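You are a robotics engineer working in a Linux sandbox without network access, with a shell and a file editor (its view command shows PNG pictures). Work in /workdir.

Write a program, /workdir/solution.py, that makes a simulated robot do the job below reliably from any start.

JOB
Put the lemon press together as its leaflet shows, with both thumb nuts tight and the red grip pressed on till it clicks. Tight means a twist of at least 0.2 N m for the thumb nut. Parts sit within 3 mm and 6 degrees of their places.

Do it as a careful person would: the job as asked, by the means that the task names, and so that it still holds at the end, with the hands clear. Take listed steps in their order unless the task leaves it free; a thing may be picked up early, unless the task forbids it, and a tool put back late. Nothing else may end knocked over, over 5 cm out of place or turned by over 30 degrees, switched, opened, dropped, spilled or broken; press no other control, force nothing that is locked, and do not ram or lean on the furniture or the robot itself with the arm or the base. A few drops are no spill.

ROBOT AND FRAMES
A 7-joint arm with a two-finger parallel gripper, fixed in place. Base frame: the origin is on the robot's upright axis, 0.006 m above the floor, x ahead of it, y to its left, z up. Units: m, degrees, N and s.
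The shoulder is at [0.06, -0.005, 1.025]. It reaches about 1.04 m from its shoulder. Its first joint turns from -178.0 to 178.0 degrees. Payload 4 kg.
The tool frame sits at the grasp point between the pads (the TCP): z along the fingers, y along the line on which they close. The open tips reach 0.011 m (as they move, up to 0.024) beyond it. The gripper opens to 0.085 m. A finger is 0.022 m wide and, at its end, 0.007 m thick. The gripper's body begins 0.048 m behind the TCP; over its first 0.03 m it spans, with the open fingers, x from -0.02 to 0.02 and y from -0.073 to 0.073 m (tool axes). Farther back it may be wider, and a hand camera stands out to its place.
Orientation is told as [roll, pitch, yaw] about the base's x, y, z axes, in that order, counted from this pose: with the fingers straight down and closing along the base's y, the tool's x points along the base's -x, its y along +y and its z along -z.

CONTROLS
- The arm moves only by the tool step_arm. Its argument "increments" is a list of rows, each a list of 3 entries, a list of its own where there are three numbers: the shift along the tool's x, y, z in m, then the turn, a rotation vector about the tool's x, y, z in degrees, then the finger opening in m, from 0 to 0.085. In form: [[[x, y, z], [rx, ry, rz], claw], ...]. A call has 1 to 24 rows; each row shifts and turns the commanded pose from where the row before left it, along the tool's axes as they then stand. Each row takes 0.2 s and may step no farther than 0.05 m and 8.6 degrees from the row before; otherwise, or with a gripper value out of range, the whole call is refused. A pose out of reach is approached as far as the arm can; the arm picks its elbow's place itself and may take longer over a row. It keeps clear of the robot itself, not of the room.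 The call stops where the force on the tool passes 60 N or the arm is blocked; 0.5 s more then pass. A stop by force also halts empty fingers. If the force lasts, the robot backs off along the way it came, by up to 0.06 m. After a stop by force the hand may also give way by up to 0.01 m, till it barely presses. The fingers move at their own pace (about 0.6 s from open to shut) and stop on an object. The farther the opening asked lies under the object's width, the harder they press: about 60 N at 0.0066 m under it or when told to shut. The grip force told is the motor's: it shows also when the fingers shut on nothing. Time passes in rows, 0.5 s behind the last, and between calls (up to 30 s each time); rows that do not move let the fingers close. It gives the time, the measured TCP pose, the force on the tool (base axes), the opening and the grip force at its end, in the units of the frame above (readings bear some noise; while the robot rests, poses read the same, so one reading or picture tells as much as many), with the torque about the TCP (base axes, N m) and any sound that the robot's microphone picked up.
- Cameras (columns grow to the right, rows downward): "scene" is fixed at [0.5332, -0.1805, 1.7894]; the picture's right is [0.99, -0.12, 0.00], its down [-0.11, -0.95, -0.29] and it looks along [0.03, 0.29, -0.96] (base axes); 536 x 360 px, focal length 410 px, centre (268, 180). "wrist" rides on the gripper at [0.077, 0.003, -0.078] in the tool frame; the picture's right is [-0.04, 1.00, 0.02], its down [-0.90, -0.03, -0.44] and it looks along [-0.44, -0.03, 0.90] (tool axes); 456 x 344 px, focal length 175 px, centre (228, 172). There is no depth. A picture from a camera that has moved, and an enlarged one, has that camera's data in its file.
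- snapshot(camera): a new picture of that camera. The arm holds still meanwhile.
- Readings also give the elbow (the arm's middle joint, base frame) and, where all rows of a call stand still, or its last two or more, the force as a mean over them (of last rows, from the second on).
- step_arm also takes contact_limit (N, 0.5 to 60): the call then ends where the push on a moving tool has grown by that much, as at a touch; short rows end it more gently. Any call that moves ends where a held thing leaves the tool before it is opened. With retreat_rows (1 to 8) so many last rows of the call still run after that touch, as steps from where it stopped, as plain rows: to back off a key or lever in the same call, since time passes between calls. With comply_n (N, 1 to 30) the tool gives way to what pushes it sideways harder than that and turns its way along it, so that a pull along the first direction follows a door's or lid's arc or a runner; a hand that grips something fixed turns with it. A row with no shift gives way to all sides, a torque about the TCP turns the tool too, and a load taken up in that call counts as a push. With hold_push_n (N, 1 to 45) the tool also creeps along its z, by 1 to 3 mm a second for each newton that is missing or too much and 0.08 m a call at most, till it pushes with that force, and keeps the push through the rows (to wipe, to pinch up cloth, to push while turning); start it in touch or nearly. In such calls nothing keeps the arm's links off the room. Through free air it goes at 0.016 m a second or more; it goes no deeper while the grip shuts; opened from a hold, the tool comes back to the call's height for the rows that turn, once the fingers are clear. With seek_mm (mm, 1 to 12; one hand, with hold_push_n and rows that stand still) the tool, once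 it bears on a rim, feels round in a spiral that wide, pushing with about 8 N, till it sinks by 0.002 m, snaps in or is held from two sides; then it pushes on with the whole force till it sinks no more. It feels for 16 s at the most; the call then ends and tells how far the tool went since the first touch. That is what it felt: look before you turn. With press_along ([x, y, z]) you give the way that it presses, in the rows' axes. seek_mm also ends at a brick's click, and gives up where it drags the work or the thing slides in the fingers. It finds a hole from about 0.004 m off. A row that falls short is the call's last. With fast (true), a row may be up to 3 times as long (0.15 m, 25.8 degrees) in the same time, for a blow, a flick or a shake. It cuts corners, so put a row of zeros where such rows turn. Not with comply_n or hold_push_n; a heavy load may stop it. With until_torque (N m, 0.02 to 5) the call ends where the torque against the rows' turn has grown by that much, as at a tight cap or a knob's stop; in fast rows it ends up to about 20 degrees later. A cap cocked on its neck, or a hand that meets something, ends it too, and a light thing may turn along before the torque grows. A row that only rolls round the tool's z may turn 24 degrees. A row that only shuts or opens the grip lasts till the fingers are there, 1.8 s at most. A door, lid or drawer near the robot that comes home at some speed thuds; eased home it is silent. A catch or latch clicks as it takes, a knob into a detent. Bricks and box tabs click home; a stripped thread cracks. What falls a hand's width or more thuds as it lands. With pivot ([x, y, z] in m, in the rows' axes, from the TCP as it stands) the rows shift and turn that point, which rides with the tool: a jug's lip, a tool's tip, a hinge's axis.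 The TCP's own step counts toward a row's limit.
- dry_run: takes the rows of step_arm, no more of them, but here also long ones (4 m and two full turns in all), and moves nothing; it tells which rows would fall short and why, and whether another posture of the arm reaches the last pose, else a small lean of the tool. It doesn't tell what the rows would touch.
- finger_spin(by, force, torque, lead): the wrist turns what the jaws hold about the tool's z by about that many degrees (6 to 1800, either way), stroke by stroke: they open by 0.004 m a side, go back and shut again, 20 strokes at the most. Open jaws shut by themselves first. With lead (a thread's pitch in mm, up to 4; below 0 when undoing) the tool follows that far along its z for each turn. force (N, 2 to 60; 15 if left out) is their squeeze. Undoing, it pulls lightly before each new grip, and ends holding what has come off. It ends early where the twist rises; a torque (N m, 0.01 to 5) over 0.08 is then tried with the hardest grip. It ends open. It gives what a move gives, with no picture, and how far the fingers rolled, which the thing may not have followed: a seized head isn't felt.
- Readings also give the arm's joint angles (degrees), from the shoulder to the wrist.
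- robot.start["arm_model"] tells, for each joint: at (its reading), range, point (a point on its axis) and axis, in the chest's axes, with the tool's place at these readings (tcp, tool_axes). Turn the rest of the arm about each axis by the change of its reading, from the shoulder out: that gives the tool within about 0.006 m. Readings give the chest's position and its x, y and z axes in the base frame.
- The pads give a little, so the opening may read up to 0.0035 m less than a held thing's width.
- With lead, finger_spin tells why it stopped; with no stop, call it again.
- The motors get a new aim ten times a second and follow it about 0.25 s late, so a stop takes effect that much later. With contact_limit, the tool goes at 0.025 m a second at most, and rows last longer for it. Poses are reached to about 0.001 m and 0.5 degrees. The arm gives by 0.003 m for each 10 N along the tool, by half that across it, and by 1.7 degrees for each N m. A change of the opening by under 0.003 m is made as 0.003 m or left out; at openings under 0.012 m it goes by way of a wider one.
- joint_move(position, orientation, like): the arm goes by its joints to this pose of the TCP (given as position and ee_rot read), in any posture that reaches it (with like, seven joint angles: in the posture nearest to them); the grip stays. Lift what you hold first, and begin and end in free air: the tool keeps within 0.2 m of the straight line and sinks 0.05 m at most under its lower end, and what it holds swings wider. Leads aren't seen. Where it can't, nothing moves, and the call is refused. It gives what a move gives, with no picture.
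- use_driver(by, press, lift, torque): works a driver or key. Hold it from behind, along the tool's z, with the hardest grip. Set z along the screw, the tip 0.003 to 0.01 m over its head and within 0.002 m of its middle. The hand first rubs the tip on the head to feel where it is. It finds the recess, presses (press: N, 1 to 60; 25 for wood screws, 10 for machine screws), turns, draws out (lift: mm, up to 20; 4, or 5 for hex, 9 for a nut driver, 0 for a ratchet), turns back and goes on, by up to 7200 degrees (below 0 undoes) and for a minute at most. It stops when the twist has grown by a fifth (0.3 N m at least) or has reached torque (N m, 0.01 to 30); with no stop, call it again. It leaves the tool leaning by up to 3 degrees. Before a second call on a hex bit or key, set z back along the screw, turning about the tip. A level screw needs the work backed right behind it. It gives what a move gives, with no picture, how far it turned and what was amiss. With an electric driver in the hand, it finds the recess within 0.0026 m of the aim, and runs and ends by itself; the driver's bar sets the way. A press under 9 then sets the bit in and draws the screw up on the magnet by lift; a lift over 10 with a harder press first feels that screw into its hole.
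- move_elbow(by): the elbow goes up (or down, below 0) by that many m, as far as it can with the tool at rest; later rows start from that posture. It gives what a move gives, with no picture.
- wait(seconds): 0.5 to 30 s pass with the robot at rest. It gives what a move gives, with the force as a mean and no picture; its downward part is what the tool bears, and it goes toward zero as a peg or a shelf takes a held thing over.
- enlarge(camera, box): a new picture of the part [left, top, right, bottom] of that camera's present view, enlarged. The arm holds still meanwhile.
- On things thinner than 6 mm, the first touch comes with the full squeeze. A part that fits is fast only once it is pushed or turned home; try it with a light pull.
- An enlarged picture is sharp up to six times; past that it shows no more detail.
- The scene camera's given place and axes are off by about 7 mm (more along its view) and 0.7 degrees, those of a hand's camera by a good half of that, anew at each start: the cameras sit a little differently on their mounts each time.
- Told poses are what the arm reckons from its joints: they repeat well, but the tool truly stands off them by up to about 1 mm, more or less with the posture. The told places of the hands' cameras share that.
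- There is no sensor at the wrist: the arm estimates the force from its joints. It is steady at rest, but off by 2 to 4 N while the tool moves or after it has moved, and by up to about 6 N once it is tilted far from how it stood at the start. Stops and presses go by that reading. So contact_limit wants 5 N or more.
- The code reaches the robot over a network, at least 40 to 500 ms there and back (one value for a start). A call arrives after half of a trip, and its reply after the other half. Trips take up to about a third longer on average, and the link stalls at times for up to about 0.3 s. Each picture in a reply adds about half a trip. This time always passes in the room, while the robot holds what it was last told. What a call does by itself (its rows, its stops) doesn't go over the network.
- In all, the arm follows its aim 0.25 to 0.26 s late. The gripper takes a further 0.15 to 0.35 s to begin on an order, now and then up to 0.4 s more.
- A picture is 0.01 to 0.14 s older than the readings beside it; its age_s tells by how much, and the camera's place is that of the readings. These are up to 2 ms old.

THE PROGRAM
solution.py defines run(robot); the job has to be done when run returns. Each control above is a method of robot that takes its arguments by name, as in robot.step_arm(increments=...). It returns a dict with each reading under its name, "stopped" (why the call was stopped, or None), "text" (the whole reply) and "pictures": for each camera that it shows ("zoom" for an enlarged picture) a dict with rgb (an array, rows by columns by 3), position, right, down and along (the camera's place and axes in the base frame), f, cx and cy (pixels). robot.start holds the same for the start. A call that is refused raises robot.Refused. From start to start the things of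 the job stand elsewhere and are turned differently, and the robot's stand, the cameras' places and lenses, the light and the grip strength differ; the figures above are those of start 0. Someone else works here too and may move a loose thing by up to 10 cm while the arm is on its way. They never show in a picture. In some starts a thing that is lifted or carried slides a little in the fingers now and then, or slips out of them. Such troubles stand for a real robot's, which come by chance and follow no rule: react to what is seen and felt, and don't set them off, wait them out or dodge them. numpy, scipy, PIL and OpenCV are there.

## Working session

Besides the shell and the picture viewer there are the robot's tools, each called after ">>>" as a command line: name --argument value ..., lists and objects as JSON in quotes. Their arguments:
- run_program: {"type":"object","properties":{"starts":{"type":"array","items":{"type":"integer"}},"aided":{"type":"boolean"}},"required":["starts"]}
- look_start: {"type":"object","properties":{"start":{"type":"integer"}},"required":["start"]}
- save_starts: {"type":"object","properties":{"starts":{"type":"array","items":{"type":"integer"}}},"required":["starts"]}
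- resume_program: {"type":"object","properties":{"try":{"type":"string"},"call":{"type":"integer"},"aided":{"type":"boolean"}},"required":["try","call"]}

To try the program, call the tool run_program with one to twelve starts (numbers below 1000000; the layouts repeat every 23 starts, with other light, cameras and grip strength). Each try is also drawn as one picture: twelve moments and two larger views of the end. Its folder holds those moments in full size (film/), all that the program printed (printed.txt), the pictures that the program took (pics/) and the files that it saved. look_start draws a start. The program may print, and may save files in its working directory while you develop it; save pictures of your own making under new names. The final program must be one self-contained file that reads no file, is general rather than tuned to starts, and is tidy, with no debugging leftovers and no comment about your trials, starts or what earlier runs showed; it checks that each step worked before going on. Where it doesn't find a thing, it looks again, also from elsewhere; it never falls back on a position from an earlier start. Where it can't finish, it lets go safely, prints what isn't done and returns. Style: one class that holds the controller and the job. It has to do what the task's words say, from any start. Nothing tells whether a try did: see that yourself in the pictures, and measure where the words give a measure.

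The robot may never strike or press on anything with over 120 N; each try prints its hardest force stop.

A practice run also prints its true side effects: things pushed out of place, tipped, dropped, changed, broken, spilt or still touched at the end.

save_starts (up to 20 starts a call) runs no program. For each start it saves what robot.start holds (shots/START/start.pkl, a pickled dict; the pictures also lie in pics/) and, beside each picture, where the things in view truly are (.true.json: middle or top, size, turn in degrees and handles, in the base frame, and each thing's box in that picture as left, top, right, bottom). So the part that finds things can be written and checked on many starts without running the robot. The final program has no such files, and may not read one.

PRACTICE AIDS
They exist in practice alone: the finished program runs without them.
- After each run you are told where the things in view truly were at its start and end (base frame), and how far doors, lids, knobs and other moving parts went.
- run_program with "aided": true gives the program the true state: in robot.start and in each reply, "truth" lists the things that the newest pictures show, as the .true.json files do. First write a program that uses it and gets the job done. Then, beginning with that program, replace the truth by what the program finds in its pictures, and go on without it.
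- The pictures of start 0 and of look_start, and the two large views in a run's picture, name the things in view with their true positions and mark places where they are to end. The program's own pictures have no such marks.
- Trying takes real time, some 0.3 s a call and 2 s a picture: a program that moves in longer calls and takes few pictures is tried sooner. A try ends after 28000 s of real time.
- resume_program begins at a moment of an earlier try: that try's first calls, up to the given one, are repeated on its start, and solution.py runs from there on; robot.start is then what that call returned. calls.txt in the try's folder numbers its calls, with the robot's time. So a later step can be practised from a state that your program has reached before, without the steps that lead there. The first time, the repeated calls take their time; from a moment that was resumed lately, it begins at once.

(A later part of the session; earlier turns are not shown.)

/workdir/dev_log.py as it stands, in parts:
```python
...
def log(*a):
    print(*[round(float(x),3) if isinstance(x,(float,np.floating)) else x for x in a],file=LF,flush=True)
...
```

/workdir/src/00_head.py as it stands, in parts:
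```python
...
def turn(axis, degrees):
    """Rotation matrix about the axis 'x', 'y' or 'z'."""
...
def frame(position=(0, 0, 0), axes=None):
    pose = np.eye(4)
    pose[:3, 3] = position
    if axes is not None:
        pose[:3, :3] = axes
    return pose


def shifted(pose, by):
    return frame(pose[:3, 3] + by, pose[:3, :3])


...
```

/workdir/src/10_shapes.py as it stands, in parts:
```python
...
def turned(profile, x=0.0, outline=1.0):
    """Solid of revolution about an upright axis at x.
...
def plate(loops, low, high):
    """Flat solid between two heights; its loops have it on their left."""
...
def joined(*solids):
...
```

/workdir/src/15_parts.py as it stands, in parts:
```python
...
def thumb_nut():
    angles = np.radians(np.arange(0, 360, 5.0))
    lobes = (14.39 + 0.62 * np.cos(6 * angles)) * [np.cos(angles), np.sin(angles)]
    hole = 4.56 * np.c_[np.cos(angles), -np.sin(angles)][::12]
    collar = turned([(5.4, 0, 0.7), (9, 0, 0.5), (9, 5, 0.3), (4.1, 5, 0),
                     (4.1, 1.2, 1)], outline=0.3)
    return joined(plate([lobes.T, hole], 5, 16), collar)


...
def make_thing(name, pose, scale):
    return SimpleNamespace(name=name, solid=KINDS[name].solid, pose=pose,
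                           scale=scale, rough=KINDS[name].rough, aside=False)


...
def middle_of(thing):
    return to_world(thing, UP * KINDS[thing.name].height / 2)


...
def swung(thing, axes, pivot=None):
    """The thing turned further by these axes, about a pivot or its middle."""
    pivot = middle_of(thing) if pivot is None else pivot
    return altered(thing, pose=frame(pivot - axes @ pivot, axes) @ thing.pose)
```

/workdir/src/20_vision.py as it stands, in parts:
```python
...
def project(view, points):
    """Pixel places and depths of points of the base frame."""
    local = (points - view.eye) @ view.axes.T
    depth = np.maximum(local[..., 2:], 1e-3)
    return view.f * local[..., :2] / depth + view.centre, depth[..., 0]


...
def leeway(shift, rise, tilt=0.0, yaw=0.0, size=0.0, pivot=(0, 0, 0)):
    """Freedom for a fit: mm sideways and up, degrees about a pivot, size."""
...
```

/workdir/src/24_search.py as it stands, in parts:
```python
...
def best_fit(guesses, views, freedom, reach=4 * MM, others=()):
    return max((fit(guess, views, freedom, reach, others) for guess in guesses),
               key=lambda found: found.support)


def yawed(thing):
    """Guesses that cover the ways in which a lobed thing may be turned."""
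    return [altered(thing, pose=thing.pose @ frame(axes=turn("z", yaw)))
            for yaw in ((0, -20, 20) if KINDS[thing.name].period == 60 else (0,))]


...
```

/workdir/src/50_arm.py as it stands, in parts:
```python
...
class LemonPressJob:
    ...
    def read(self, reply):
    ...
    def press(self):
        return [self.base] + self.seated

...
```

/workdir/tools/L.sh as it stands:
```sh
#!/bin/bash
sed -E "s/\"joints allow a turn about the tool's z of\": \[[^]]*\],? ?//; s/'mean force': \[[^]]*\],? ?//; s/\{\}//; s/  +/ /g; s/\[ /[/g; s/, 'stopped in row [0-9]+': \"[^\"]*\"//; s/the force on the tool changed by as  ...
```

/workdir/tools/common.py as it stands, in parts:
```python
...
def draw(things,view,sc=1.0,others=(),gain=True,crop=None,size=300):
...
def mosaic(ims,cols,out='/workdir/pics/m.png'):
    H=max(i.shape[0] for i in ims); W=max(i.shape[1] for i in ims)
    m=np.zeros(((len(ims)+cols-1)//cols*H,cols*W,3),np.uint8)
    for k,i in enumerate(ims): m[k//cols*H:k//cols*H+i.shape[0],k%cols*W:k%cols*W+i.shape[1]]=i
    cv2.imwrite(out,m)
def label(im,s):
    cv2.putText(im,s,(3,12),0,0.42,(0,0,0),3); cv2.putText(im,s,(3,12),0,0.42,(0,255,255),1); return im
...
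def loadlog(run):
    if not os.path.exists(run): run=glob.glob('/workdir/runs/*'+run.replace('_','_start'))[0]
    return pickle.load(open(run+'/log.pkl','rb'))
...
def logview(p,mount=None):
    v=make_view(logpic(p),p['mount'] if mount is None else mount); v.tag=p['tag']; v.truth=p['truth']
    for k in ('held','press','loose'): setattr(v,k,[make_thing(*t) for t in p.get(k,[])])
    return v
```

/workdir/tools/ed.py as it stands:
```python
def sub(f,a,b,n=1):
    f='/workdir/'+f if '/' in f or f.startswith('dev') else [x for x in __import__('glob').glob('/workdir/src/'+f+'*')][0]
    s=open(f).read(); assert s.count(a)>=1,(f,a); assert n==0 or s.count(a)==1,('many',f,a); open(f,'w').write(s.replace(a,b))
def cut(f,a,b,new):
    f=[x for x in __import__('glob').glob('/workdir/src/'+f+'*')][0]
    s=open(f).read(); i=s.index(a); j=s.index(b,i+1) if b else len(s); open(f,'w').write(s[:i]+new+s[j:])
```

>>> run_program --starts '[69,70,72,74,76,78,80]' --aided true

```text
start 69: the program ran to its end; ended at 2133 s after 1554 calls; force stops 0; side effects: press cone on the floor; picture: runs/029_start69/film.png
truly, at the start (base frame, m): lemon press base middle [0.612, 0.175, 0.827], turned 93.0 degrees; steel beaker middle [0.684, -0.071, 0.77], turned -67.0 degrees; short sleeve middle [0.206, 0.314, 0.763], turned 92.0 degrees; short sleeve middle [0.499, 0.335, 0.763], turned 41.0 degrees; ring bridge middle [0.277, 0.37, 0.757], turned 26.0 degrees; pip strainer middle [0.764, -0.189, 0.757], turned 22.0 degrees; reamer cone middle [0.764, -0.03, 0.763], turned 10.0 degrees; domed plunger middle [0.857, 0.009, 0.803], turned -60.0 degrees; long sleeve middle [0.397, 0.311, 0.785], turned 164.0 degrees; long sleeve middle [0.466, 0.361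, 0.785], turned -30.0 degrees; crossbar middle [0.253, 0.448, 0.758], turned -145.0 degrees; guide bush middle [0.909, 0.091, 0.743], turned 138.0 degrees; thumb nut middle [0.486, 0.555, 0.742], turned -22.0 degrees; thumb nut middle [0.489, 0.426, 0.753], turned 97.0 degrees; palm grip middle [0.842, -0.163, 0.759], turned -77.0 degrees; peg board middle [0.354, 0.405, 0.747], turned -55.0 degrees
truly, at the end (base frame, m): lemon press base middle [0.612, 0.175, 0.827], turned 93.0 degrees; steel beaker middle [0.684, -0.07, 0.77], turned -67.0 degrees; short sleeve middle [0.206, 0.314, 0.763], turned 92.0 degrees; short sleeve middle [0.499, 0.335, 0.763], turned 41.0 degrees; ring bridge middle [0.277, 0.37, 0.757], turned 26.0 degrees; pip strainer middle [0.764, -0.189, 0.757], turned 22.0 degrees; reamer cone middle [0.304, -0.049, 0.015], turned -120.0 degrees; domed plunger middle [0.857, 0.009, 0.803], turned -60.0 degrees; long sleeve middle [0.492, 0.055, 0.774], turned 98.0 degrees; long sleeve middle [0.466, 0.361, 0.785], turned -30.0 degrees; crossbar middle [0.253, 0.448, 0.758], turned -145.0 degrees; guide bush middle [0.363, 0.214, 0.743], turned -157.0 degrees; thumb nut middle [0.486, 0.555, 0.742], turned -22.0 degrees; thumb nut middle [0.422, 0.125, 0.742], turned 30.0 degrees; palm grip middle [0.403, 0.505, 0.76], turned 82.0 degrees

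start 70: the program ran to its end; ended at 965 s after 669 calls; force stops 0; side effects: none; picture: runs/029_start70/film.png
truly, at the start (base frame, m): lemon press base middle [0.556, 0.307, 0.828], turned -63.0 degrees; steel beaker middle [0.52, 0.018, 0.774], turned 114.0 degrees; short sleeve middle [0.282, 0.342, 0.778], turned -89.0 degrees; short sleeve middle [0.214, 0.633, 0.766], turned 145.0 degrees; ring bridge middle [0.201, 0.391, 0.761], turned -121.0 degrees; pip strainer middle [0.761, 0.013, 0.761], turned 116.0 degrees; reamer cone middle [0.613, 0.068, 0.767], turned 148.0 degrees; domed plunger middle [0.785, 0.169, 0.795], turned 124.0 degrees; long sleeve middle [0.316, 0.355, 0.788], turned 94.0 degrees; long sleeve middle [0.321, 0.406, 0.788], turned -95.0 degrees; crossbar middle [0.112, 0.449, 0.759], turned -120.0 degrees; guide bush middle [0.631, 0.2, 0.759], turned 23.0 degrees; thumb nut middle [0.281, 0.564, 0.757], turned -21.0 degrees; thumb nut middle [0.414, 0.501, 0.748], turned 67.0 degrees; palm grip middle [0.715, -0.118, 0.752], turned -71.0 degrees; draining board middle [0.639, 0.02, 0.744], turned -38.0 degrees
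truly, at the end (base frame, m): lemon press base middle [0.556, 0.307, 0.828], turned -63.0 degrees; steel beaker middle [0.656, 0.158, 0.774], turned 90.0 degrees; short sleeve middle [0.282, 0.342, 0.778], turned -89.0 degrees; short sleeve middle [0.406, 0.388, 0.766], turned -127.0 degrees; ring bridge middle [0.201, 0.391, 0.761], turned -121.0 degrees; pip strainer middle [0.764, 0.012, 0.761], turned 116.0 degrees; reamer cone middle [0.616, 0.065, 0.767], turned 148.0 degrees; long sleeve middle [0.316, 0.355, 0.788], turned 94.0 degrees; long sleeve middle [0.321, 0.406, 0.788], turned -95.0 degrees; crossbar middle [0.112, 0.449, 0.759], turned -120.0 degrees; guide bush middle [0.466, 0.179, 0.748], turned -53.0 degrees; thumb nut middle [0.396, 0.259, 0.746], turned -125.0 degrees; thumb nut middle [0.414, 0.501, 0.748], turned 67.0 degrees; palm grip middle [0.645, -0.07, 0.763], turned -70.0 degrees

start 72: the program ran to its end; ended at 1440 s after 881 calls; force stops 0; side effects: none; picture: runs/029_start72/film.png
truly, at the start (base frame, m): lemon press base middle [0.484, 0.202, 0.824], turned -112.0 degrees; steel beaker middle [0.637, -0.098, 0.769], turned -170.0 degrees; short sleeve middle [0.526, 0.398, 0.762], turned 60.0 degrees; short sleeve middle [0.432, 0.314, 0.762], turned -139.0 degrees; ring bridge middle [0.251, 0.362, 0.756], turned -151.0 degrees; pip strainer middle [0.699, -0.155, 0.756], turned 67.0 degrees; reamer cone middle [0.752, -0.022, 0.762], turned -49.0 degrees; domed plunger middle [0.829, 0.022, 0.801], turned 159.0 degrees; long sleeve middle [0.338, 0.287, 0.783], turned -68.0 degrees; long sleeve middle [0.36, 0.332, 0.783], turned -66.0 degrees; crossbar middle [0.192, 0.435, 0.757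], turned -176.0 degrees; guide bush middle [0.816, 0.082, 0.754], turned 154.0 degrees; thumb nut middle [0.393, 0.399, 0.752], turned -168.0 degrees; thumb nut middle [0.36, 0.46, 0.752], turned 127.0 degrees; palm grip middle [0.654, 0.005, 0.758], turned -44.0 degrees; peg board middle [0.287, 0.387, 0.746], turned -59.0 degrees
truly, at the end (base frame, m):

start 74: the program ran to its end; ended at 1937 s after 1537 calls; force stops 0; side effects: none; picture: runs/029_start74/film.png
truly, at the start (base frame, m): lemon press base middle [0.46, -0.157, 0.821], turned -18.0 degrees; steel beaker middle [0.343, -0.348, 0.767], turned 45.0 degrees; short sleeve middle [0.317, 0.097, 0.771], turned -41.0 degrees; short sleeve middle [0.361, 0.001, 0.739], turned -177.0 degrees; ring bridge middle [0.404, 0.165, 0.754], turned 168.0 degrees; pip strainer middle [0.344, -0.439, 0.754], turned -132.0 degrees; reamer cone middle [0.454, -0.379, 0.761], turned -163.0 degrees; domed plunger middle [0.578, -0.337, 0.799], turned -136.0 degrees; long sleeve middle [0.435, 0.062, 0.781], turned -90.0 degrees; long sleeve middle [0.504, 0.09, 0.781], turned 95.0 degrees; crossbar middle [0.41, 0.266, 0.754], turned 0.0 degrees; guide bush middle [0.648, -0.46, 0.74], turned -39.0 degrees; thumb nut middle [0.575, 0.069, 0.75], turned 48.0 degrees; thumb nut middle [0.61, 0.157, 0.75], turned 81.0 degrees; palm grip middle [0.465, -0.513, 0.757], turned -50.0 degrees; draining board middle [0.44, -0.416, 0.737], turned -94.0 degrees
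truly, at the end (base frame, m):

start 76: the program ran to its end; ended at 2066 s after 1441 calls; force stops 0; side effects: none; picture: runs/029_start76/film.png
truly, at the start (base frame, m): lemon press base middle [0.487, -0.158, 0.833], turned -48.0 degrees; steel beaker middle [0.419, -0.466, 0.781], turned -26.0 degrees; short sleeve middle [0.469, 0.018, 0.784], turned 90.0 degrees; short sleeve middle [0.294, 0.027, 0.773], turned -32.0 degrees; ring bridge middle [0.406, 0.087, 0.767], turned -162.0 degrees; pip strainer middle [0.379, -0.568, 0.768], turned 12.0 degrees; reamer cone middle [0.558, -0.498, 0.775], turned 159.0 degrees; domed plunger middle [0.646, -0.557, 0.813], turned 16.0 degrees; long sleeve middle [0.387, 0.001, 0.794], turned 145.0 degrees; long sleeve middle [0.532, -0.006, 0.794], turned -52.0 degrees; crossbar middle [0.403, 0.164, 0.768], turned -178.0 degrees; guide bush middle [0.649, -0.456, 0.767], turned 146.0 degrees; thumb nut middle [0.598, 0.064, 0.763], turned 131.0 degrees; thumb nut middle [0.595, 0.127, 0.763], turned -177.0 degrees; palm grip middle [0.452, -0.565, 0.771], turned -10.0 degrees; draining board middle [0.487, -0.514, 0.751], turned -88.0 degrees
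truly, at the end (base frame, m):

start 78: the program ran to its end; ended at 1491 s after 827 calls; force stops 0; side effects: none; picture: runs/029_start78/film.png
truly, at the start (base frame, m): lemon press base middle [0.588, -0.118, 0.821], turned -87.0 degrees; steel beaker middle [0.385, -0.414, 0.768], turned 54.0 degrees; short sleeve middle [0.498, -0.022, 0.76], turned 39.0 degrees; short sleeve middle [0.536, 0.05, 0.771], turned -70.0 degrees; ring bridge middle [0.412, 0.129, 0.755], turned -1.0 degrees; pip strainer middle [0.6, -0.626, 0.755], turned 0.0 degrees; reamer cone middle [0.513, -0.576, 0.761], turned -162.0 degrees; domed plunger middle [0.661, -0.523, 0.799], turned 86.0 degrees; long sleeve middle [0.353, 0.058, 0.782], turned 30.0 degrees; long sleeve middle [0.471, 0.051, 0.782], turned 144.0 degrees; crossbar middle [0.399, 0.199, 0.756], turned -162.0 degrees; guide bush middle [0.597, -0.383, 0.753], turned 118.0 degrees; thumb nut middle [0.65, 0.144, 0.74], turned 124.0 degrees; thumb nut middle [0.658, 0.074, 0.74], turned -12.0 degrees; palm grip middle [0.38, -0.567, 0.758], turned -25.0 degrees; peg board middle [0.463, 0.117, 0.746], turned -84.0 degrees
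truly, at the end (base frame, m): lemon press base middle [0.588, -0.118, 0.821], turned -87.0 degrees; steel beaker middle [0.385, -0.414, 0.768], turned 54.0 degrees; short sleeve middle [0.498, -0.022, 0.76], turned 39.0 degrees; short sleeve middle [0.536, 0.05, 0.771], turned -70.0 degrees; ring bridge middle [0.412, 0.129, 0.755], turned -1.0 degrees; pip strainer middle [0.6, -0.626, 0.755], turned 0.0 degrees; reamer cone middle [0.418, -0.528, 0.761], turned -170.0 degrees; domed plunger middle [0.661, -0.523, 0.799], turned 86.0 degrees; long sleeve middle [0.353, 0.058, 0.782], turned 30.0 degrees; long sleeve middle [0.538, 0.165, 0.751], turned -150.0 degrees; crossbar middle [0.399, 0.199, 0.756], turned -162.0 degrees; guide bush middle [0.569, -0.308, 0.742], turned 112.0 degrees; thumb nut middle [0.509, -0.457, 0.751], turned -172.0 degrees; thumb nut middle [0.658, 0.074, 0.74], turned -12.0 degrees; palm grip middle [0.368, -0.238, 0.746], turned 159.0 degrees; peg board middle [0.463, 0.117, 0.746], turned -84.0 degrees

start 80: the program ran to its end; ended at 1286 s after 817 calls; force stops 0; side effects: none; picture: runs/029_start80/film.png
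truly, at the start (base frame, m): lemon press base middle [0.528, -0.118, 0.838], turned -147.0 degrees; steel beaker middle [0.424, -0.433, 0.785], turned -32.0 degrees; short sleeve middle [0.476, 0.05, 0.789], turned -67.0 degrees; short sleeve middle [0.431, 0.018, 0.789], turned -179.0 degrees; ring bridge middle [0.377, 0.139, 0.772], turned -23.0 degrees; pip strainer middle [0.425, -0.547, 0.772], turned 33.0 degrees; reamer cone middle [0.514, -0.606, 0.779], turned -15.0 degrees; domed plunger middle [0.604, -0.411, 0.817], turned -148.0 degrees; long sleeve middle [0.427, 0.046, 0.799], turned -31.0 degrees; long sleeve middle [0.363, 0.016, 0.799], turned 108.0 degrees; crossbar middle [0.378, 0.208, 0.773], turned -1.0 degrees; guide bush middle [0.717, -0.46, 0.759], turned 28.0 degrees; thumb nut middle [0.629, 0.198, 0.757], turned 82.0 degrees; thumb nut middle [0.644, 0.119, 0.757], turned 111.0 degrees; palm grip middle [0.492, -0.433, 0.775], turned 125.0 degrees; draining board middle [0.516, -0.476, 0.755], turned -89.0 degrees
truly, at the end (base frame, m): lemon press base middle [0.528, -0.118, 0.839], turned -147.0 degrees; steel beaker middle [0.427, -0.437, 0.785], turned -32.0 degrees; short sleeve middle [0.476, 0.05, 0.789], turned -67.0 degrees; short sleeve middle [0.431, 0.018, 0.789], turned -179.0 degrees; ring bridge middle [0.377, 0.139, 0.772], turned -23.0 degrees; pip strainer middle [0.427, -0.551, 0.772], turned 32.0 degrees; reamer cone middle [0.518, 0.122, 0.778], turned 27.0 degrees; domed plunger middle [0.607, -0.417, 0.817], turned -149.0 degrees; long sleeve middle [0.427, 0.046, 0.799], turned -31.0 degrees; long sleeve middle [0.497, -0.3, 0.756], turned 149.0 degrees; crossbar middle [0.378, 0.208, 0.773], turned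 -1.0 degrees; guide bush middle [0.559, 0.193, 0.77], turned 114.0 degrees; thumb nut middle [0.405, -0.313, 0.757], turned 21.0 degrees; thumb nut middle [0.644, 0.119, 0.757], turned 111.0 degrees; palm grip middle [0.607, -0.248, 0.764], turned -173.0 degrees
```

```bash
cd /workdir; cat > tools/E.sh <<'E'
#!/bin/bash
# E.sh NNN : compact events per start
for d in /workdir/runs/$1_*; do echo "$(basename $d): $(grep '!!!!!\|Traceback\|Error' $d/log.txt | sed "s/!!!!! //; s/RuntimeError//; s/vs truth.*tilt/tilt/; s/thumb nut/nut/; s/guide bush/bush/; s/palm grip/grip/; s/reamer cone/cone/; s/steel beaker/beaker/; s/the fingers did not get round it/NOTROUND/; s/it is not where it was seen/NOTTHERE/; s/it is nowhere to be seen/NOWHERE/; s/it sits askew in the fingers/ASKEW/; s/it slipped out of the fingers/SLIP/; s/the arm was stopped on its way/ARMSTOP/; s/[()'\"]//g" | uniq -c | sed 's/^ *1 //; s/^ *\([0-9]*\) /\1x /' | paste -sd'|')"; done
E
chmod +x tools/E.sh; tools/E.sh 029
```

```text
029_start69: START nut [0, 180]|FLIPMISS 0.512 12.748|RECOVERED nut tilt 0|START bush [180]|RECOVERED bush tilt 0|START grip [180]|RECOVERED grip tilt 0|ARMSTOP|START cone [83]|2x cone the hand cant get at it|11x cone NOWHERE|GAVE UP cone|START long sleeve [90, 0]|RECOVERED long sleeve tilt 90
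029_start70: START nut [180, 26]|FLIPMISS 0.475 6.243|RECOVERED nut tilt 0|START bush [180]|bush NOTTHERE|RECOVERED bush tilt 0|3x dropfail NOTROUND|START grip [0]|RECOVERED grip tilt 4|START beaker [87]|RECOVERED beaker tilt 0|START short sleeve [0, 90]|RECOVERED short sleeve tilt 90
029_start72: START nut [0, 180]|FLIPMISS 0.474 6.295|2x nut NOTROUND|RECOVERED nut tilt 0|ARMSTOP|nodrop bush|START bush [68]|7x bush NOTROUND|bush NOTTHERE|3x bush NOTROUND|bush NOTTHERE|bush NOTROUND|GAVE UP bush|START grip [180]|FLIPMISS 0.377 -8.123|grip NOTTHERE|RECOVERED grip tilt 0|START beaker [87]|RECOVERED beaker tilt 0|START short sleeve [90, 0]|RECOVERED short sleeve tilt 90
029_start74: START nut [0, 0]|RECOVERED nut tilt 0|dropfail SLIP|START bush [170]|RECOVERED bush tilt 0|START grip [180]|RECOVERED grip tilt 0|grip SLIP|RECOVERED grip tilt 0|ARMSTOP|START cone [90]|cone SLIP|5x cone the hand cant get at it|cone NOWHERE|cone the hand cant get at it|2x cone NOWHERE|GAVE UP cone|3x dropfail NOTTHERE|START long sleeve [0, 0]|RECOVERED long sleeve tilt 0
029_start76: dropfail NOTTHERE|START nut [0, 90]|nut NOTTHERE|RECOVERED nut tilt 0|2x dropfail NOTROUND|START bush [90]|4x bush NOTROUND|bush NOTTHERE|3x bush NOTROUND|bush NOTTHERE|4x bush NOTROUND|GAVE UP bush|START grip [90]|5x grip the hand cant get at it|6x grip NOWHERE|GAVE UP grip|START cone [90]|RECOVERED cone tilt 0|START long sleeve [90, 0]|long sleeve the hand cant get at it|long sleeve NOTTHERE|RECOVERED long sleeve tilt 90
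029_start78: START nut [180, 0]|FLIPMISS 0.497 12.028|nut NOTTHERE|RECOVERED nut tilt 180|nut nothing bears it|RECOVERED nut tilt 180|nut nothing bears it|RECOVERED nut tilt 180|nut nothing bears it|RECOVERED nut tilt 180|nut nothing bears it|RECOVERED nut tilt 180|nut nothing bears it|RECOVERED nut tilt 180|nut nothing bears it|RECOVERED nut tilt 180|START bush [180]|RECOVERED bush tilt 0|START grip [180]|RECOVERED grip tilt 0|START cone [180]|RECOVERED cone tilt 180|START long sleeve [0, 90]|RECOVERED long sleeve tilt 90|long sleeve nothing bears it|RECOVERED long sleeve tilt 85|long sleeve nothing bears it|RECOVERED long sleeve tilt 86|long sleeve nothing bears it|RECOVERED long sleeve tilt 86|long sleeve nothing bears it|RECOVERED long sleeve tilt 85
029_start80: ARMSTOP|nodrop nut|START nut [0, 0]|3x nut ARMSTOP|RECOVERED nut tilt 0|START bush [180]|bush NOTTHERE|RECOVERED bush tilt 0|START grip [180]|RECOVERED grip tilt 0|START cone [146]|RECOVERED cone tilt 0|cone SLIP|cone the hand cant get at it|RECOVERED cone tilt 1|START long sleeve [0, 90]|RECOVERED long sleeve tilt 90
```

```bash
cd /workdir && for s in 69 70 72 74 76 78 80; do tools/L.sh runs/029_start$s > /tmp/l$s.txt; done; for s in 69 70 72 78; do echo "--- $s"; grep "finds thumb\|attitude thumb\|FLIPMISS" /tmp/l$s.txt | grep "180\|FLIP" | cut -c1-170; done; grep -B3 "FLIPMISS 0.377" /tmp/l72.txt | grep attit; cat tools/v.py
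```

```text
--- 69
 finds thumb nut p57 least 0.15 cpu 36 lean 0 merit 0.37 vs truth [-0.4 0. -5.5] tilt 180
 finds thumb nut p63 least 0.4 cpu 40 lean 178 merit 0.51 vs truth [-0.3 0.3 0.3] tilt 180
 attitude thumb nut p64 lean 0 sup 0.55 odds 10 vs truth [-0.4 0.2 -4.5] tilt 180
!!!!! FLIPMISS 0.512 12.748
--- 70
 finds thumb nut p57 least 0.15 cpu 40 lean 0 merit 0.33 vs truth [-0.5 0.1 -5.4] tilt 180
 finds thumb nut p63 least 0.4 cpu 43 lean 0 merit 0.58 vs truth [-0.3 0.1 -4.4] tilt 180
 attitude thumb nut p64 lean 0 sup 0.53 odds 10 vs truth [-0.2 -0.3 -5.1] tilt 180
!!!!! FLIPMISS 0.475 6.243
--- 72
 finds thumb nut p74 least 0.15 cpu 46 lean 0 merit 0.40 vs truth [0.6 -0.3 -5.5] tilt 180
 finds thumb nut p80 least 0.4 cpu 49 lean 0 merit 0.58 vs truth [0.7 -0.3 -4.7] tilt 180
 attitude thumb nut p81 lean 0 sup 0.52 odds 9 vs truth [0.1 0.2 -4.5] tilt 180
!!!!! FLIPMISS 0.474 6.295
!!!!! FLIPMISS 0.377 -8.123
--- 78
 finds thumb nut p74 least 0.15 cpu 55 lean 0 merit 0.34 vs truth [-0.1 1.4 -5.9] tilt 180
 finds thumb nut p80 least 0.4 cpu 59 lean 0 merit 0.57 vs truth [0.1 1.4 -4.4] tilt 180
 attitude thumb nut p81 lean 0 sup 0.56 odds 13 vs truth [0.4 1.1 -4.4] tilt 180
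!!!!! FLIPMISS 0.497 12.028
 finds thumb nut p89 least 0.15 cpu 61 lean 0 merit 0.36 vs truth [-25.1 88.2 -4.7] tilt 180
 finds thumb nut p95 least 0.4 cpu 65 lean 0 merit 0.57 vs truth [-25.3 88.3 -4. ] tilt 180
 attitude thumb nut p96 lean 0 sup 0.57 odds 14 vs truth [-24.9 88.2 -4.1] tilt 180
 attitude palm grip p253 lean 41 sup 0.67 odds 14 vs truth [-1.2 1. -1.4] tilt 180
exec(open('/workdir/tools/common.py').read())
# v.py run cols scale [-n] idx|a:b ...
L=loadlog(sys.argv[1]); cols=int(sys.argv[2]); sc=float(sys.argv[3]); idx=[]
for a in sys.argv[4:]:
    if a.isdigit(): idx.append(int(a))
    elif ':' in a: idx+=range(*map(int,a.split(':')))
ims=[]
for i in idx:
    v=logview(L[i]); T=[] if '-n' in sys.argv else v.held+(v.press+v.loose if '-a' in sys.argv else [])
    ims.append(label(draw(T,v,sc),'%d %s'%(i,L[i]['tag'])))
mosaic(ims,cols)
```

```bash
cd /workdir && cat > /tmp/v6.py <<'E'
exec(open('/workdir/tools/common.py').read())
ims=[]
for run,idx in (('029_69',(58,64,65,46)),('029_78',(75,81,82,46))):
    L=loadlog(run)
    for i in idx:
        v=logview(L[i]); q=min(v.truth['thumb nut'],key=lambda q:np.linalg.norm(project(v,np.array([q['centre']]))[0]-[228,172]))
        t=make_thing('thumb nut',frame(),v.press[0].scale); t=swung(t,turn('y',q['tilt'])); t.pose=shifted(t.pose,q['centre']-middle_of(t))
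        t=best_fit(yawed(t),[v],leeway(1,.3,0,10)); ims.append(label(draw([t],v,crop=t,size=402),f'{i} {t.support:.2f}'))
mosaic(ims,4)
E
python3 /tmp/v6.py
```

```text
Traceback (most recent call last):
  File "/tmp/v6.py", line 7, in <module>
    t=make_thing('thumb nut',frame(),v.press[0].scale); t=swung(t,turn('y',q['tilt'])); t.pose=shifted(t.pose,q['centre']-middle_of(t))
                                     ~~~~~~~^^^
IndexError: list index out of range
```

View /workdir/pics/m.png

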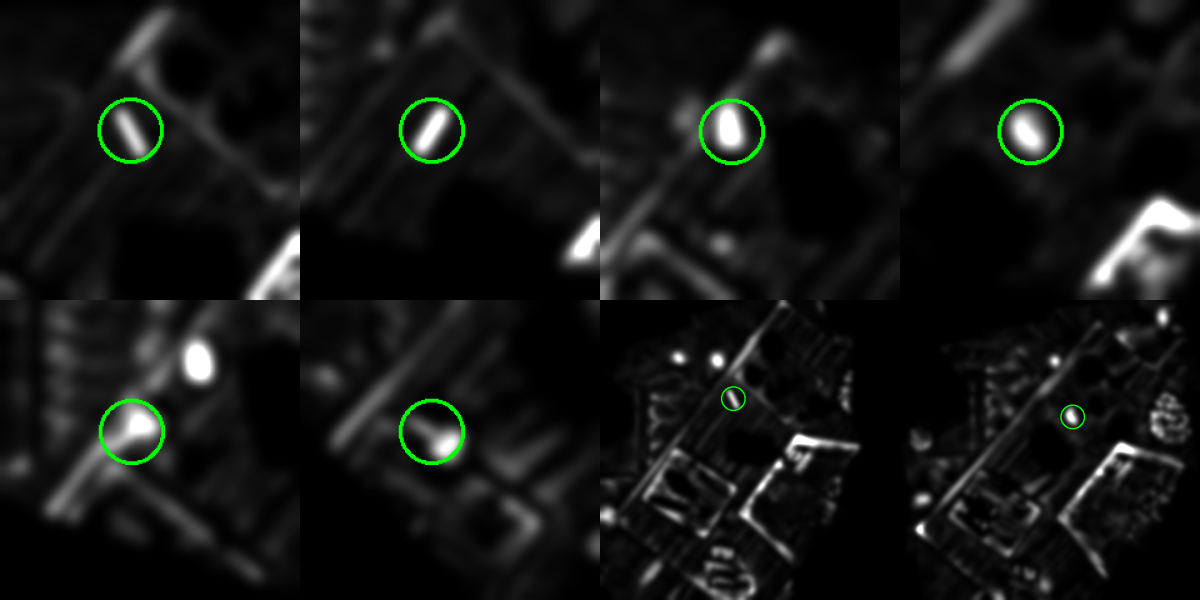

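```bash
cd /workdir && sed -i 's/,46))/,47))/g' /tmp/v6.py && python3 /tmp/v6.py
```

```text
(no output)
```

View /workdir/pics/m.png

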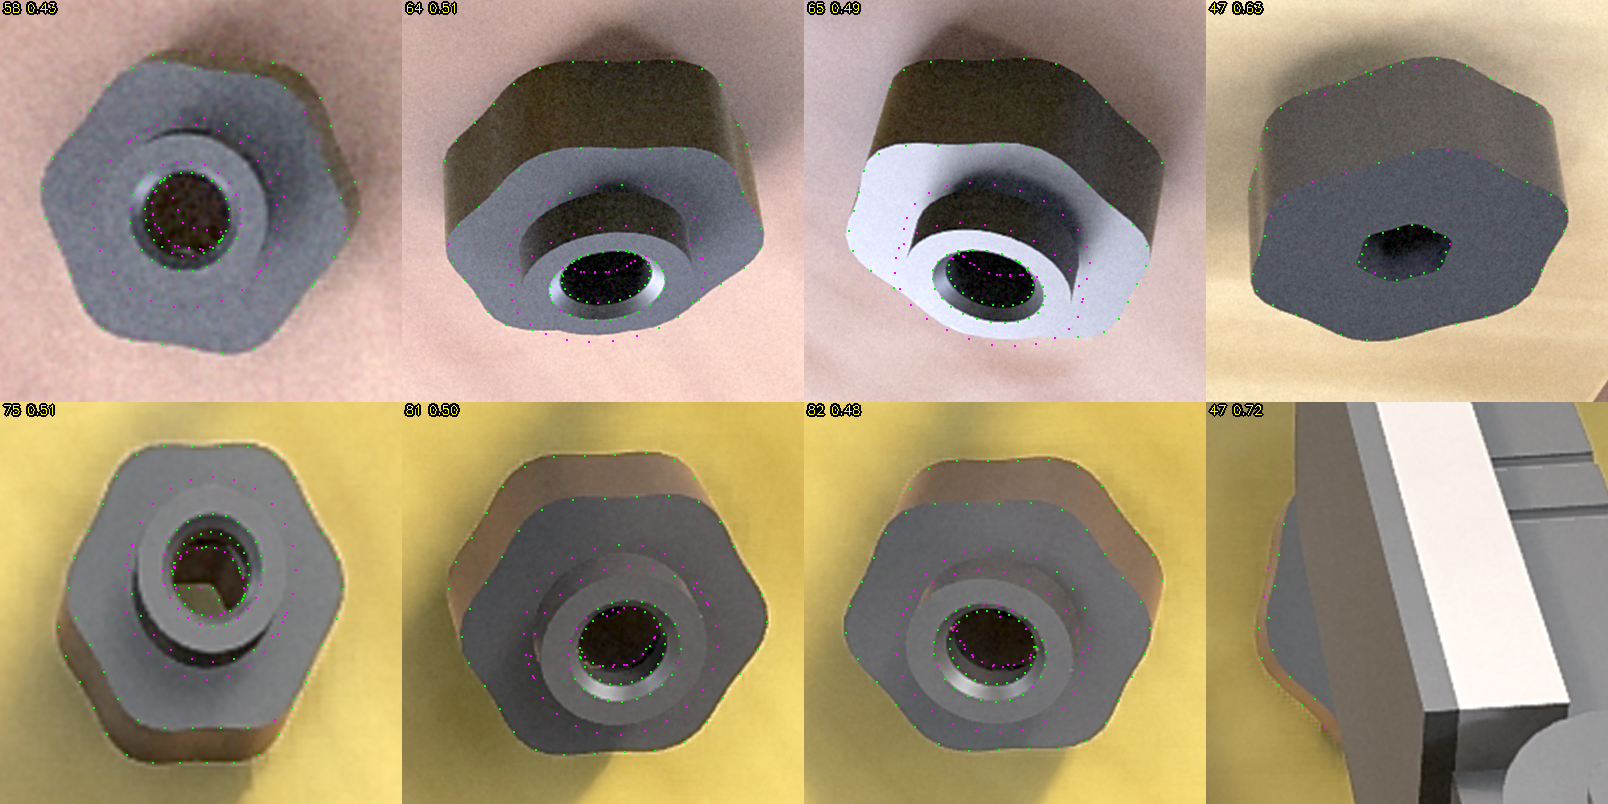

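```bash
cd /workdir && cat > /tmp/e.py <<'E'
exec(open('/workdir/tools/ed.py').read())
cut('15','    collar = turned(','    return joined(plate([lobes','''    collar = turned([(0, 1.2, 0), (4.1, 1.2, 1), (5.3, 0, 0.7), (7.8, 0, 0.7),
                     (7.8, 5, 0.3), (0, 5, 0)], outline=0.5)
''')
E
python3 /tmp/e.py; cat tools/t_flip.py; grep -n "START guide" /tmp/l72.txt /tmp/l76.txt;  grep -A26 "START guide" /tmp/l76.txt | cut -c1-170
```

```text
exec(open('/workdir/tools/common.py').read())
import time
for run in sys.argv[1:]:
    L=loadlog(run); out=[]
    idx=[i for i,p in enumerate(L) if p['tag'].endswith('inspect')][::2]
    for i in idx:
        V=[logview(L[i]),logview(L[i+1])]
        mid=np.mean([v.tool[:3,3] for v in V],0); t=min(V[0].loose,key=lambda t:np.linalg.norm((middle_of(t)-mid)[:2]))
        if 180 not in KINDS[t.name].fallen: continue
        oth=[o for o in V[0].loose+V[0].press if o is not t and apart(o.pose,t.pose)<.2]
        a=max((measure(g,V,oth) for g in rocked(t)),key=lambda f:f.support)
        b=max((measure(g,V,oth) for g in overturned(a)),key=lambda f:f.support)
        q=min(L[i]['truth'][t.name],key=lambda q:np.linalg.norm(middle_of(t)-q['centre']))
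        print(run,i,f"{t.name.split()[-1]:9s} true {q['tilt']:3d} | {lean(a.pose):3.0f} {a.support:.2f} {a.weakest:.2f} {a.evidence:3.0f} {a.odds:4.0f} | {lean(b.pose):3.0f} {b.support:.2f} {b.weakest:.2f} {b.evidence:3.0f} {b.odds:4.0f}")
/tmp/l72.txt:275:!!!!! START guide bush [68]
/tmp/l76.txt:272:!!!!! START guide bush [90]
!!!!! START guide bush [90]
 plan guide bush cost 10.746 pitch 70 open 0.042 aside True lean 89.957 r 0.568
#337 t558 travel<inspect n12 [529.2 -334.2 856.8] e[0.4 0.3 0.4] 0.4 F[0 1 -1] o42.4 g0 [-20 64 37 44 -23 96 33] 
#339 t560 travel<inspect n5 [511.9 -412.6 856.3] e[-0.1 0.1 -0.1] 0.2 F[1 1 0] o42.4 g0 [-31 70 36 28 -22 103 36] 
 attitude guide bush p144 lean 91 sup 0.61 odds 31 vs truth [-0.6 -0.3 0.2] tilt 90
 plan guide bush cost 10.543 pitch 70 open 0.042 aside True lean 90.623 r 0.566
#341 t563 travel<take n5 [520.5 -372.7 807. ] e[0.5 -0.2 -0. ] 0.1 F[0 1 0] o42.4 g0 [-25 70 37 40 -23 94 36] 
 sight_loose.fit guide bush p146 d=[0.4 0. -0.2] r=[0. 0. 0.] lean 91 sup 0.65 weak 0.57 ev 63 vs truth [-0.3 -0.3 0. ] tilt 90
#343 t564 settle<take n1 [520.4 -372.8 807. ] e[0. -0.3 0.2] 0.1 F[1 1 0] o42.4 g0 
#344 t567 descend<take n8 [520.9 -372.6 781.9] e[0.5 -0.1 6.9] 0.1 F[1 1 2] o42.4 g0 {'stopped': "stopped in row 8: touch"}
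#345 t568 descend<take n2 [520.8 -372.6 781.9] e[0.4 -0.1 6.6] 0.2 F[1 1 2] o42.4 g0 {'stopped': "stopped in row 2: touch"}
#346 t569 set_claw<take n1 [520.8 -372.7 781.9] e[0.4 -0.2 -0. ] 0.1 F[1 1 2] o42.4 g0 
!!!!! guide bush the fingers did not get round it
#347 t573 rise<recover n13 [519.6 -372.1 968.9] e[15.3 -10.6 -57.1] 0.3 F[1 0 -1] o42.4 g0 {'out of reach, approached as far as the arm can': 'row 11 (row 11: joint 6 at 
 plan guide bush cost 22.556 pitch 70 open 0.042 aside True lean 90.623 r 0.567
#348 t576 travel<inspect n7 [528.6 -332.8 854.8] e[0.1 0.5 -0.5] 0.0 F[2 0 0] o42.4 g0 [-29 62 10 43 0 95 23] 
#350 t578 travel<inspect n5 [512.1 -411.9 854.6] e[-0.2 -0.2 -0.7] 0.1 F[2 0 0] o42.4 g0 [-36 69 10 26 0 103 30] 
 attitude guide bush p147 lean 91 sup 0.62 odds 32 vs truth [-0.5 -0.3 0.4] tilt 90
 plan guide bush cost 22.569 pitch 70 open 0.042 aside True lean 90.679 r 0.567
#352 t581 travel<take n5 [520. -372. 807.] e[-0.2 0.6 -0.2] 0.2 F[0 0 0] o42.4 g0 [-32 67 10 39 0 92 26] 
 sight_loose.fit guide bush p149 d=[0.1 -0.1 -0.2] r=[0. 0. 0.] lean 91 sup 0.66 weak 0.58 ev 65 vs truth [-0.4 -0.4 0.2] tilt 90
#354 t582 settle<take n1 [520. -373.1 807.4] e[-0.3 -0.5 0.4] 0.2 F[1 1 0] o42.4 g0 
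#355 t584 descend<take n8 [520.8 -372.9 781.5] e[0.5 -0.3 6.5] 0.2 F[2 0 2] o42.4 g0 {'stopped': "stopped in row 8: touch"}
#356 t586 descend<take n2 [520.8 -372.9 781.6] e[0.5 -0.3 6.1] 0.3 F[1 1 2] o42.4 g0 {'stopped': "stopped in row 2: touch"}
#357 t587 set_claw<take n1 [520.8 -373.2 781.6] e[0.5 -0.6 -0. ] 0.2 F[1 1 2] o42.4 g0 
!!!!! guide bush the fingers did not get round it
#358 t590 rise<recover n13 [519.2 -372.4 980.6] e[15.2 -11. -45.4] 1.3 F[1 0 0] o42.4 g0 {'out of reach, approached as far as the arm can': 'row 11 (row 11: joint 6 at it
```

```bash
cd /workdir && grep -A14 "START guide" /tmp/l72.txt | cut -c1-150; cat > /tmp/v7.py <<'E'
exec(open('/workdir/tools/common.py').read())
ims=[]
for a in sys.argv[1:]:
    run,*idx=a.split(','); L=loadlog(run)
    for i in idx: ims.append(label(draw([],logview(L[int(i)]),.7),f'{run} {i} '+L[int(i)]['tag']))
    del L
mosaic(ims,4)
E
grep "finds reamer" /tmp/l69.txt /tmp/l74.txt /tmp/l78.txt| grep "0.4 .*merit\|0.25 .*merit" | cut -c1-150; grep "finds palm" /tmp/l76.txt | grep "0.4 .*merit"| cut -c1-150|head -3; grep "finds guide\|sight_loose.fit guide" /tmp/l72.txt | head -8 | cut -c1-150
```

```text
!!!!! START guide bush [68]
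#324 t539 travel<sweep n16 [605. -82.4 1079.5] e[0.4 -0.7 -0.5] 0.2 F[1 -1 1] o85.1 g0 [21 40 47 54 170 -93 99] 
#325 t541 rise<unwind n5 [605.3 -82.3 1170.3] e[0.7 -0.6 0.3] 0.2 F[2 -1 0] o85.1 g0 
#326 t542 rise<unwind n1 [605.2 -82.4 1169.8] e[0.2 -0.4 -0.3] 0.2 F[2 -1 0] o85.1 g0 
#327 t543 rise<unwind n1 [605.2 -82.4 1169.9] e[0.1 -0.2 -0.1] 0.1 F[2 -1 0] o85.1 g0 
#328 t556 unwind<travel n0 [539.6 8.9 1169.8] e[-65.5 91.2 -0.1] 101.2 F[1 0 1] o85.1 g0 [2 24 2 53 -1 103 2] 
#329 t557 roll<unwind n1 [539.6 8.8 1169.9] e[-0. -0.1 0.1] 0.3 F[1 -1 1] o85.1 g0 T -0.12 w -0.2 
#330 t561 travel<sweep n17 [604.2 -82.2 1079.9] e[-0.4 -0.6 -0.1] 0.4 F[1 -1 3] o85.1 g0 [12 36 25 54 3 93 -90] 
#334 t564 travel<sweep n7 [598.4 109.7 1080.2] e[0.4 0.4 0.2] 0.2 F[2 0 1] o85.1 g0 [22 34 16 53 -3 93 -87] 
#338 t568 travel<sweep n7 [526.7 286.8 1080.4] e[0.2 0.5 0.4] 0.4 F[1 -2 2] o85.1 g0 [48 35 14 55 10 92 -94] 
#342 t571 travel<sweep n7 [399.3 428.6 1080.3] e[0.6 0.3 0.2] 0.3 F[3 -1 1] o85.1 g0 [57 34 5 54 3 93 -91] 
#346 t574 travel<sweep n7 [230.2 517.5 1079.9] e[0.2 -0.5 -0.1] 0.2 F[2 -1 1] o85.1 g0 [83 34 2 55 16 93 -98] 
#350 t577 travel<sweep n7 [40.9 544.7 1080.2] e[-0. -0. 0.2] 0.1 F[1 -1 2] o85.1 g0 [92 34 -6 54 10 93 -95] 
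#354 t583 travel<sweep n24 [137.2 539.6 1080. ] e[0.5 -0.1 0.1] 0.3 F[-1 0 3] o85.1 g0 [51 42 -52 54 14 92 80] 
#355 t584 travel<sweep n2 [137.1 539.7 1080.1] e[0.4 0. 0.2] 0.4 F[-1 0 2] o85.1 g0 [51 42 -52 54 14 92 80] 
/tmp/l69.txt: finds reamer cone p296 least 0.25 cpu 129 lean 36 merit 0.33 vs truth [308.6 221.7 744.7] tilt 83
/tmp/l69.txt: finds reamer cone p368 least 0.25 cpu 167 lean 172 merit 0.31 vs truth [565.6 328.5 733.2] tilt 83
/tmp/l74.txt: finds reamer cone p345 least 0.4 cpu 130 lean 89 merit 0.60 vs truth [-0.5 -1.3 -0.3] tilt 90
/tmp/l74.txt: finds reamer cone p362 least 0.4 cpu 135 lean 0 merit 0.50 vs truth [-0.3 -0.9 0.3] tilt 0
/tmp/l74.txt: finds reamer cone p379 least 0.4 cpu 140 lean 0 merit 0.42 vs truth [-0. -1. 0.2] tilt 0
/tmp/l74.txt: finds reamer cone p391 least 0.25 cpu 149 lean 0 merit 0.32 vs truth [-0.2 -0.9 0.2] tilt 0
/tmp/l74.txt: finds reamer cone p409 least 0.25 cpu 164 lean 0 merit 0.38 vs truth [-0.2 -0.6 -0.7] tilt 0
/tmp/l74.txt: finds reamer cone p421 least 0.25 cpu 172 lean 16 merit 0.31 vs truth [108.4 -37.8 15.3] tilt 0
/tmp/l74.txt: finds reamer cone p559 least 0.25 cpu 246 lean 44 merit 0.28 vs truth [103.9 -30.8 7. ] tilt 0
/tmp/l78.txt: finds reamer cone p268 least 0.4 cpu 119 lean 0 merit 0.43 vs truth [-0.2 0.4 23.1] tilt 180
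 finds palm grip p223 least 0.4 cpu 146 lean 0 merit 0.72 vs truth [-0.7 0.5 -0.5] tilt 0
 finds palm grip p240 least 0.4 cpu 153 lean 52 merit 0.69 vs truth [-1.5 0.5 0.8] tilt 47
 finds palm grip p257 least 0.4 cpu 159 lean 89 merit 0.60 vs truth [-0.8 0.2 0. ] tilt 90
 sight_loose.fit guide bush p128 d=[-0.4 0. 0.1] r=[0. 0. 0.] lean 0 sup 0.78 weak 0.65 ev 62 vs truth [0.2 0.3 -0.3] tilt 0
 sight_loose.fit guide bush p129 d=[0.1 0.3 0. ] r=[0. 0. 0.] lean 0 sup 0.76 weak 0.67 ev 60 vs truth [0.3 0.5 -0.3] tilt 0
 finds guide bush p166 least 0.15 cpu 90
 finds guide bush p172 least 0.4 cpu 93 lean 69 merit 0.65 vs truth [0.6 0.2 0.1] tilt 68
 sight_loose.fit guide bush p175 d=[-0.4 0.2 0. ] r=[0. 0. 0.] lean 69 sup 0.74 weak 0.60 ev 63 vs truth [-0. 0.5 0.3] tilt 68
 sight_loose.fit guide bush p178 d=[-0.3 -0.1 -0. ] r=[0. 0. 0.] lean 69 sup 0.73 weak 0.59 ev 62 vs truth [0.2 0.1 0.9] tilt 68
 sight_loose.fit guide bush p181 d=[-0.2 -0. 0. ] r=[0. 0. 0.] lean 69 sup 0.71 weak 0.56 ev 60 vs truth [0.1 0.3 0.6] tilt 68
 sight_loose.fit guide bush p184 d=[-0.1 0.3 -0.3] r=[0. 0. 0.] lean 69 sup 0.80 weak 0.72 ev 85 vs truth [-0.1 -0.1 0.9] tilt 68
```

```bash
cd /workdir && python3 /tmp/v7.py 029_76,144,146,250,256 029_72,170,175 029_74,361,420 029_69,295,367 029_78,267,269; grep -A3 "sight_loose.fit guide bush p175" /tmp/l72.txt | cut -c1-150
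```

```text
 sight_loose.fit guide bush p175 d=[-0.4 0.2 0. ] r=[0. 0. 0.] lean 69 sup 0.74 weak 0.60 ev 63 vs truth [-0. 0.5 0.3] tilt 68
#397 t629 settle<take n1 [529.1 -13.6 796.3] e[0.2 -0.5 0.3] 0.2 F[0 0 2] o42.9 g0 
#398 t632 descend<take n10 [528.5 -13.2 768.3] e[-0.4 -0.1 8.8] 0.3 F[-2 0 3] o42.9 g0 {'stopped': "stopped in row 10: touch"}
#399 t633 descend<take n3 [529. -13.6 768.3] e[0.1 -0.5 8.5] 0.3 F[-2 -1 4] o42.9 g0 {'stopped': "stopped in row 3: touch"}
```

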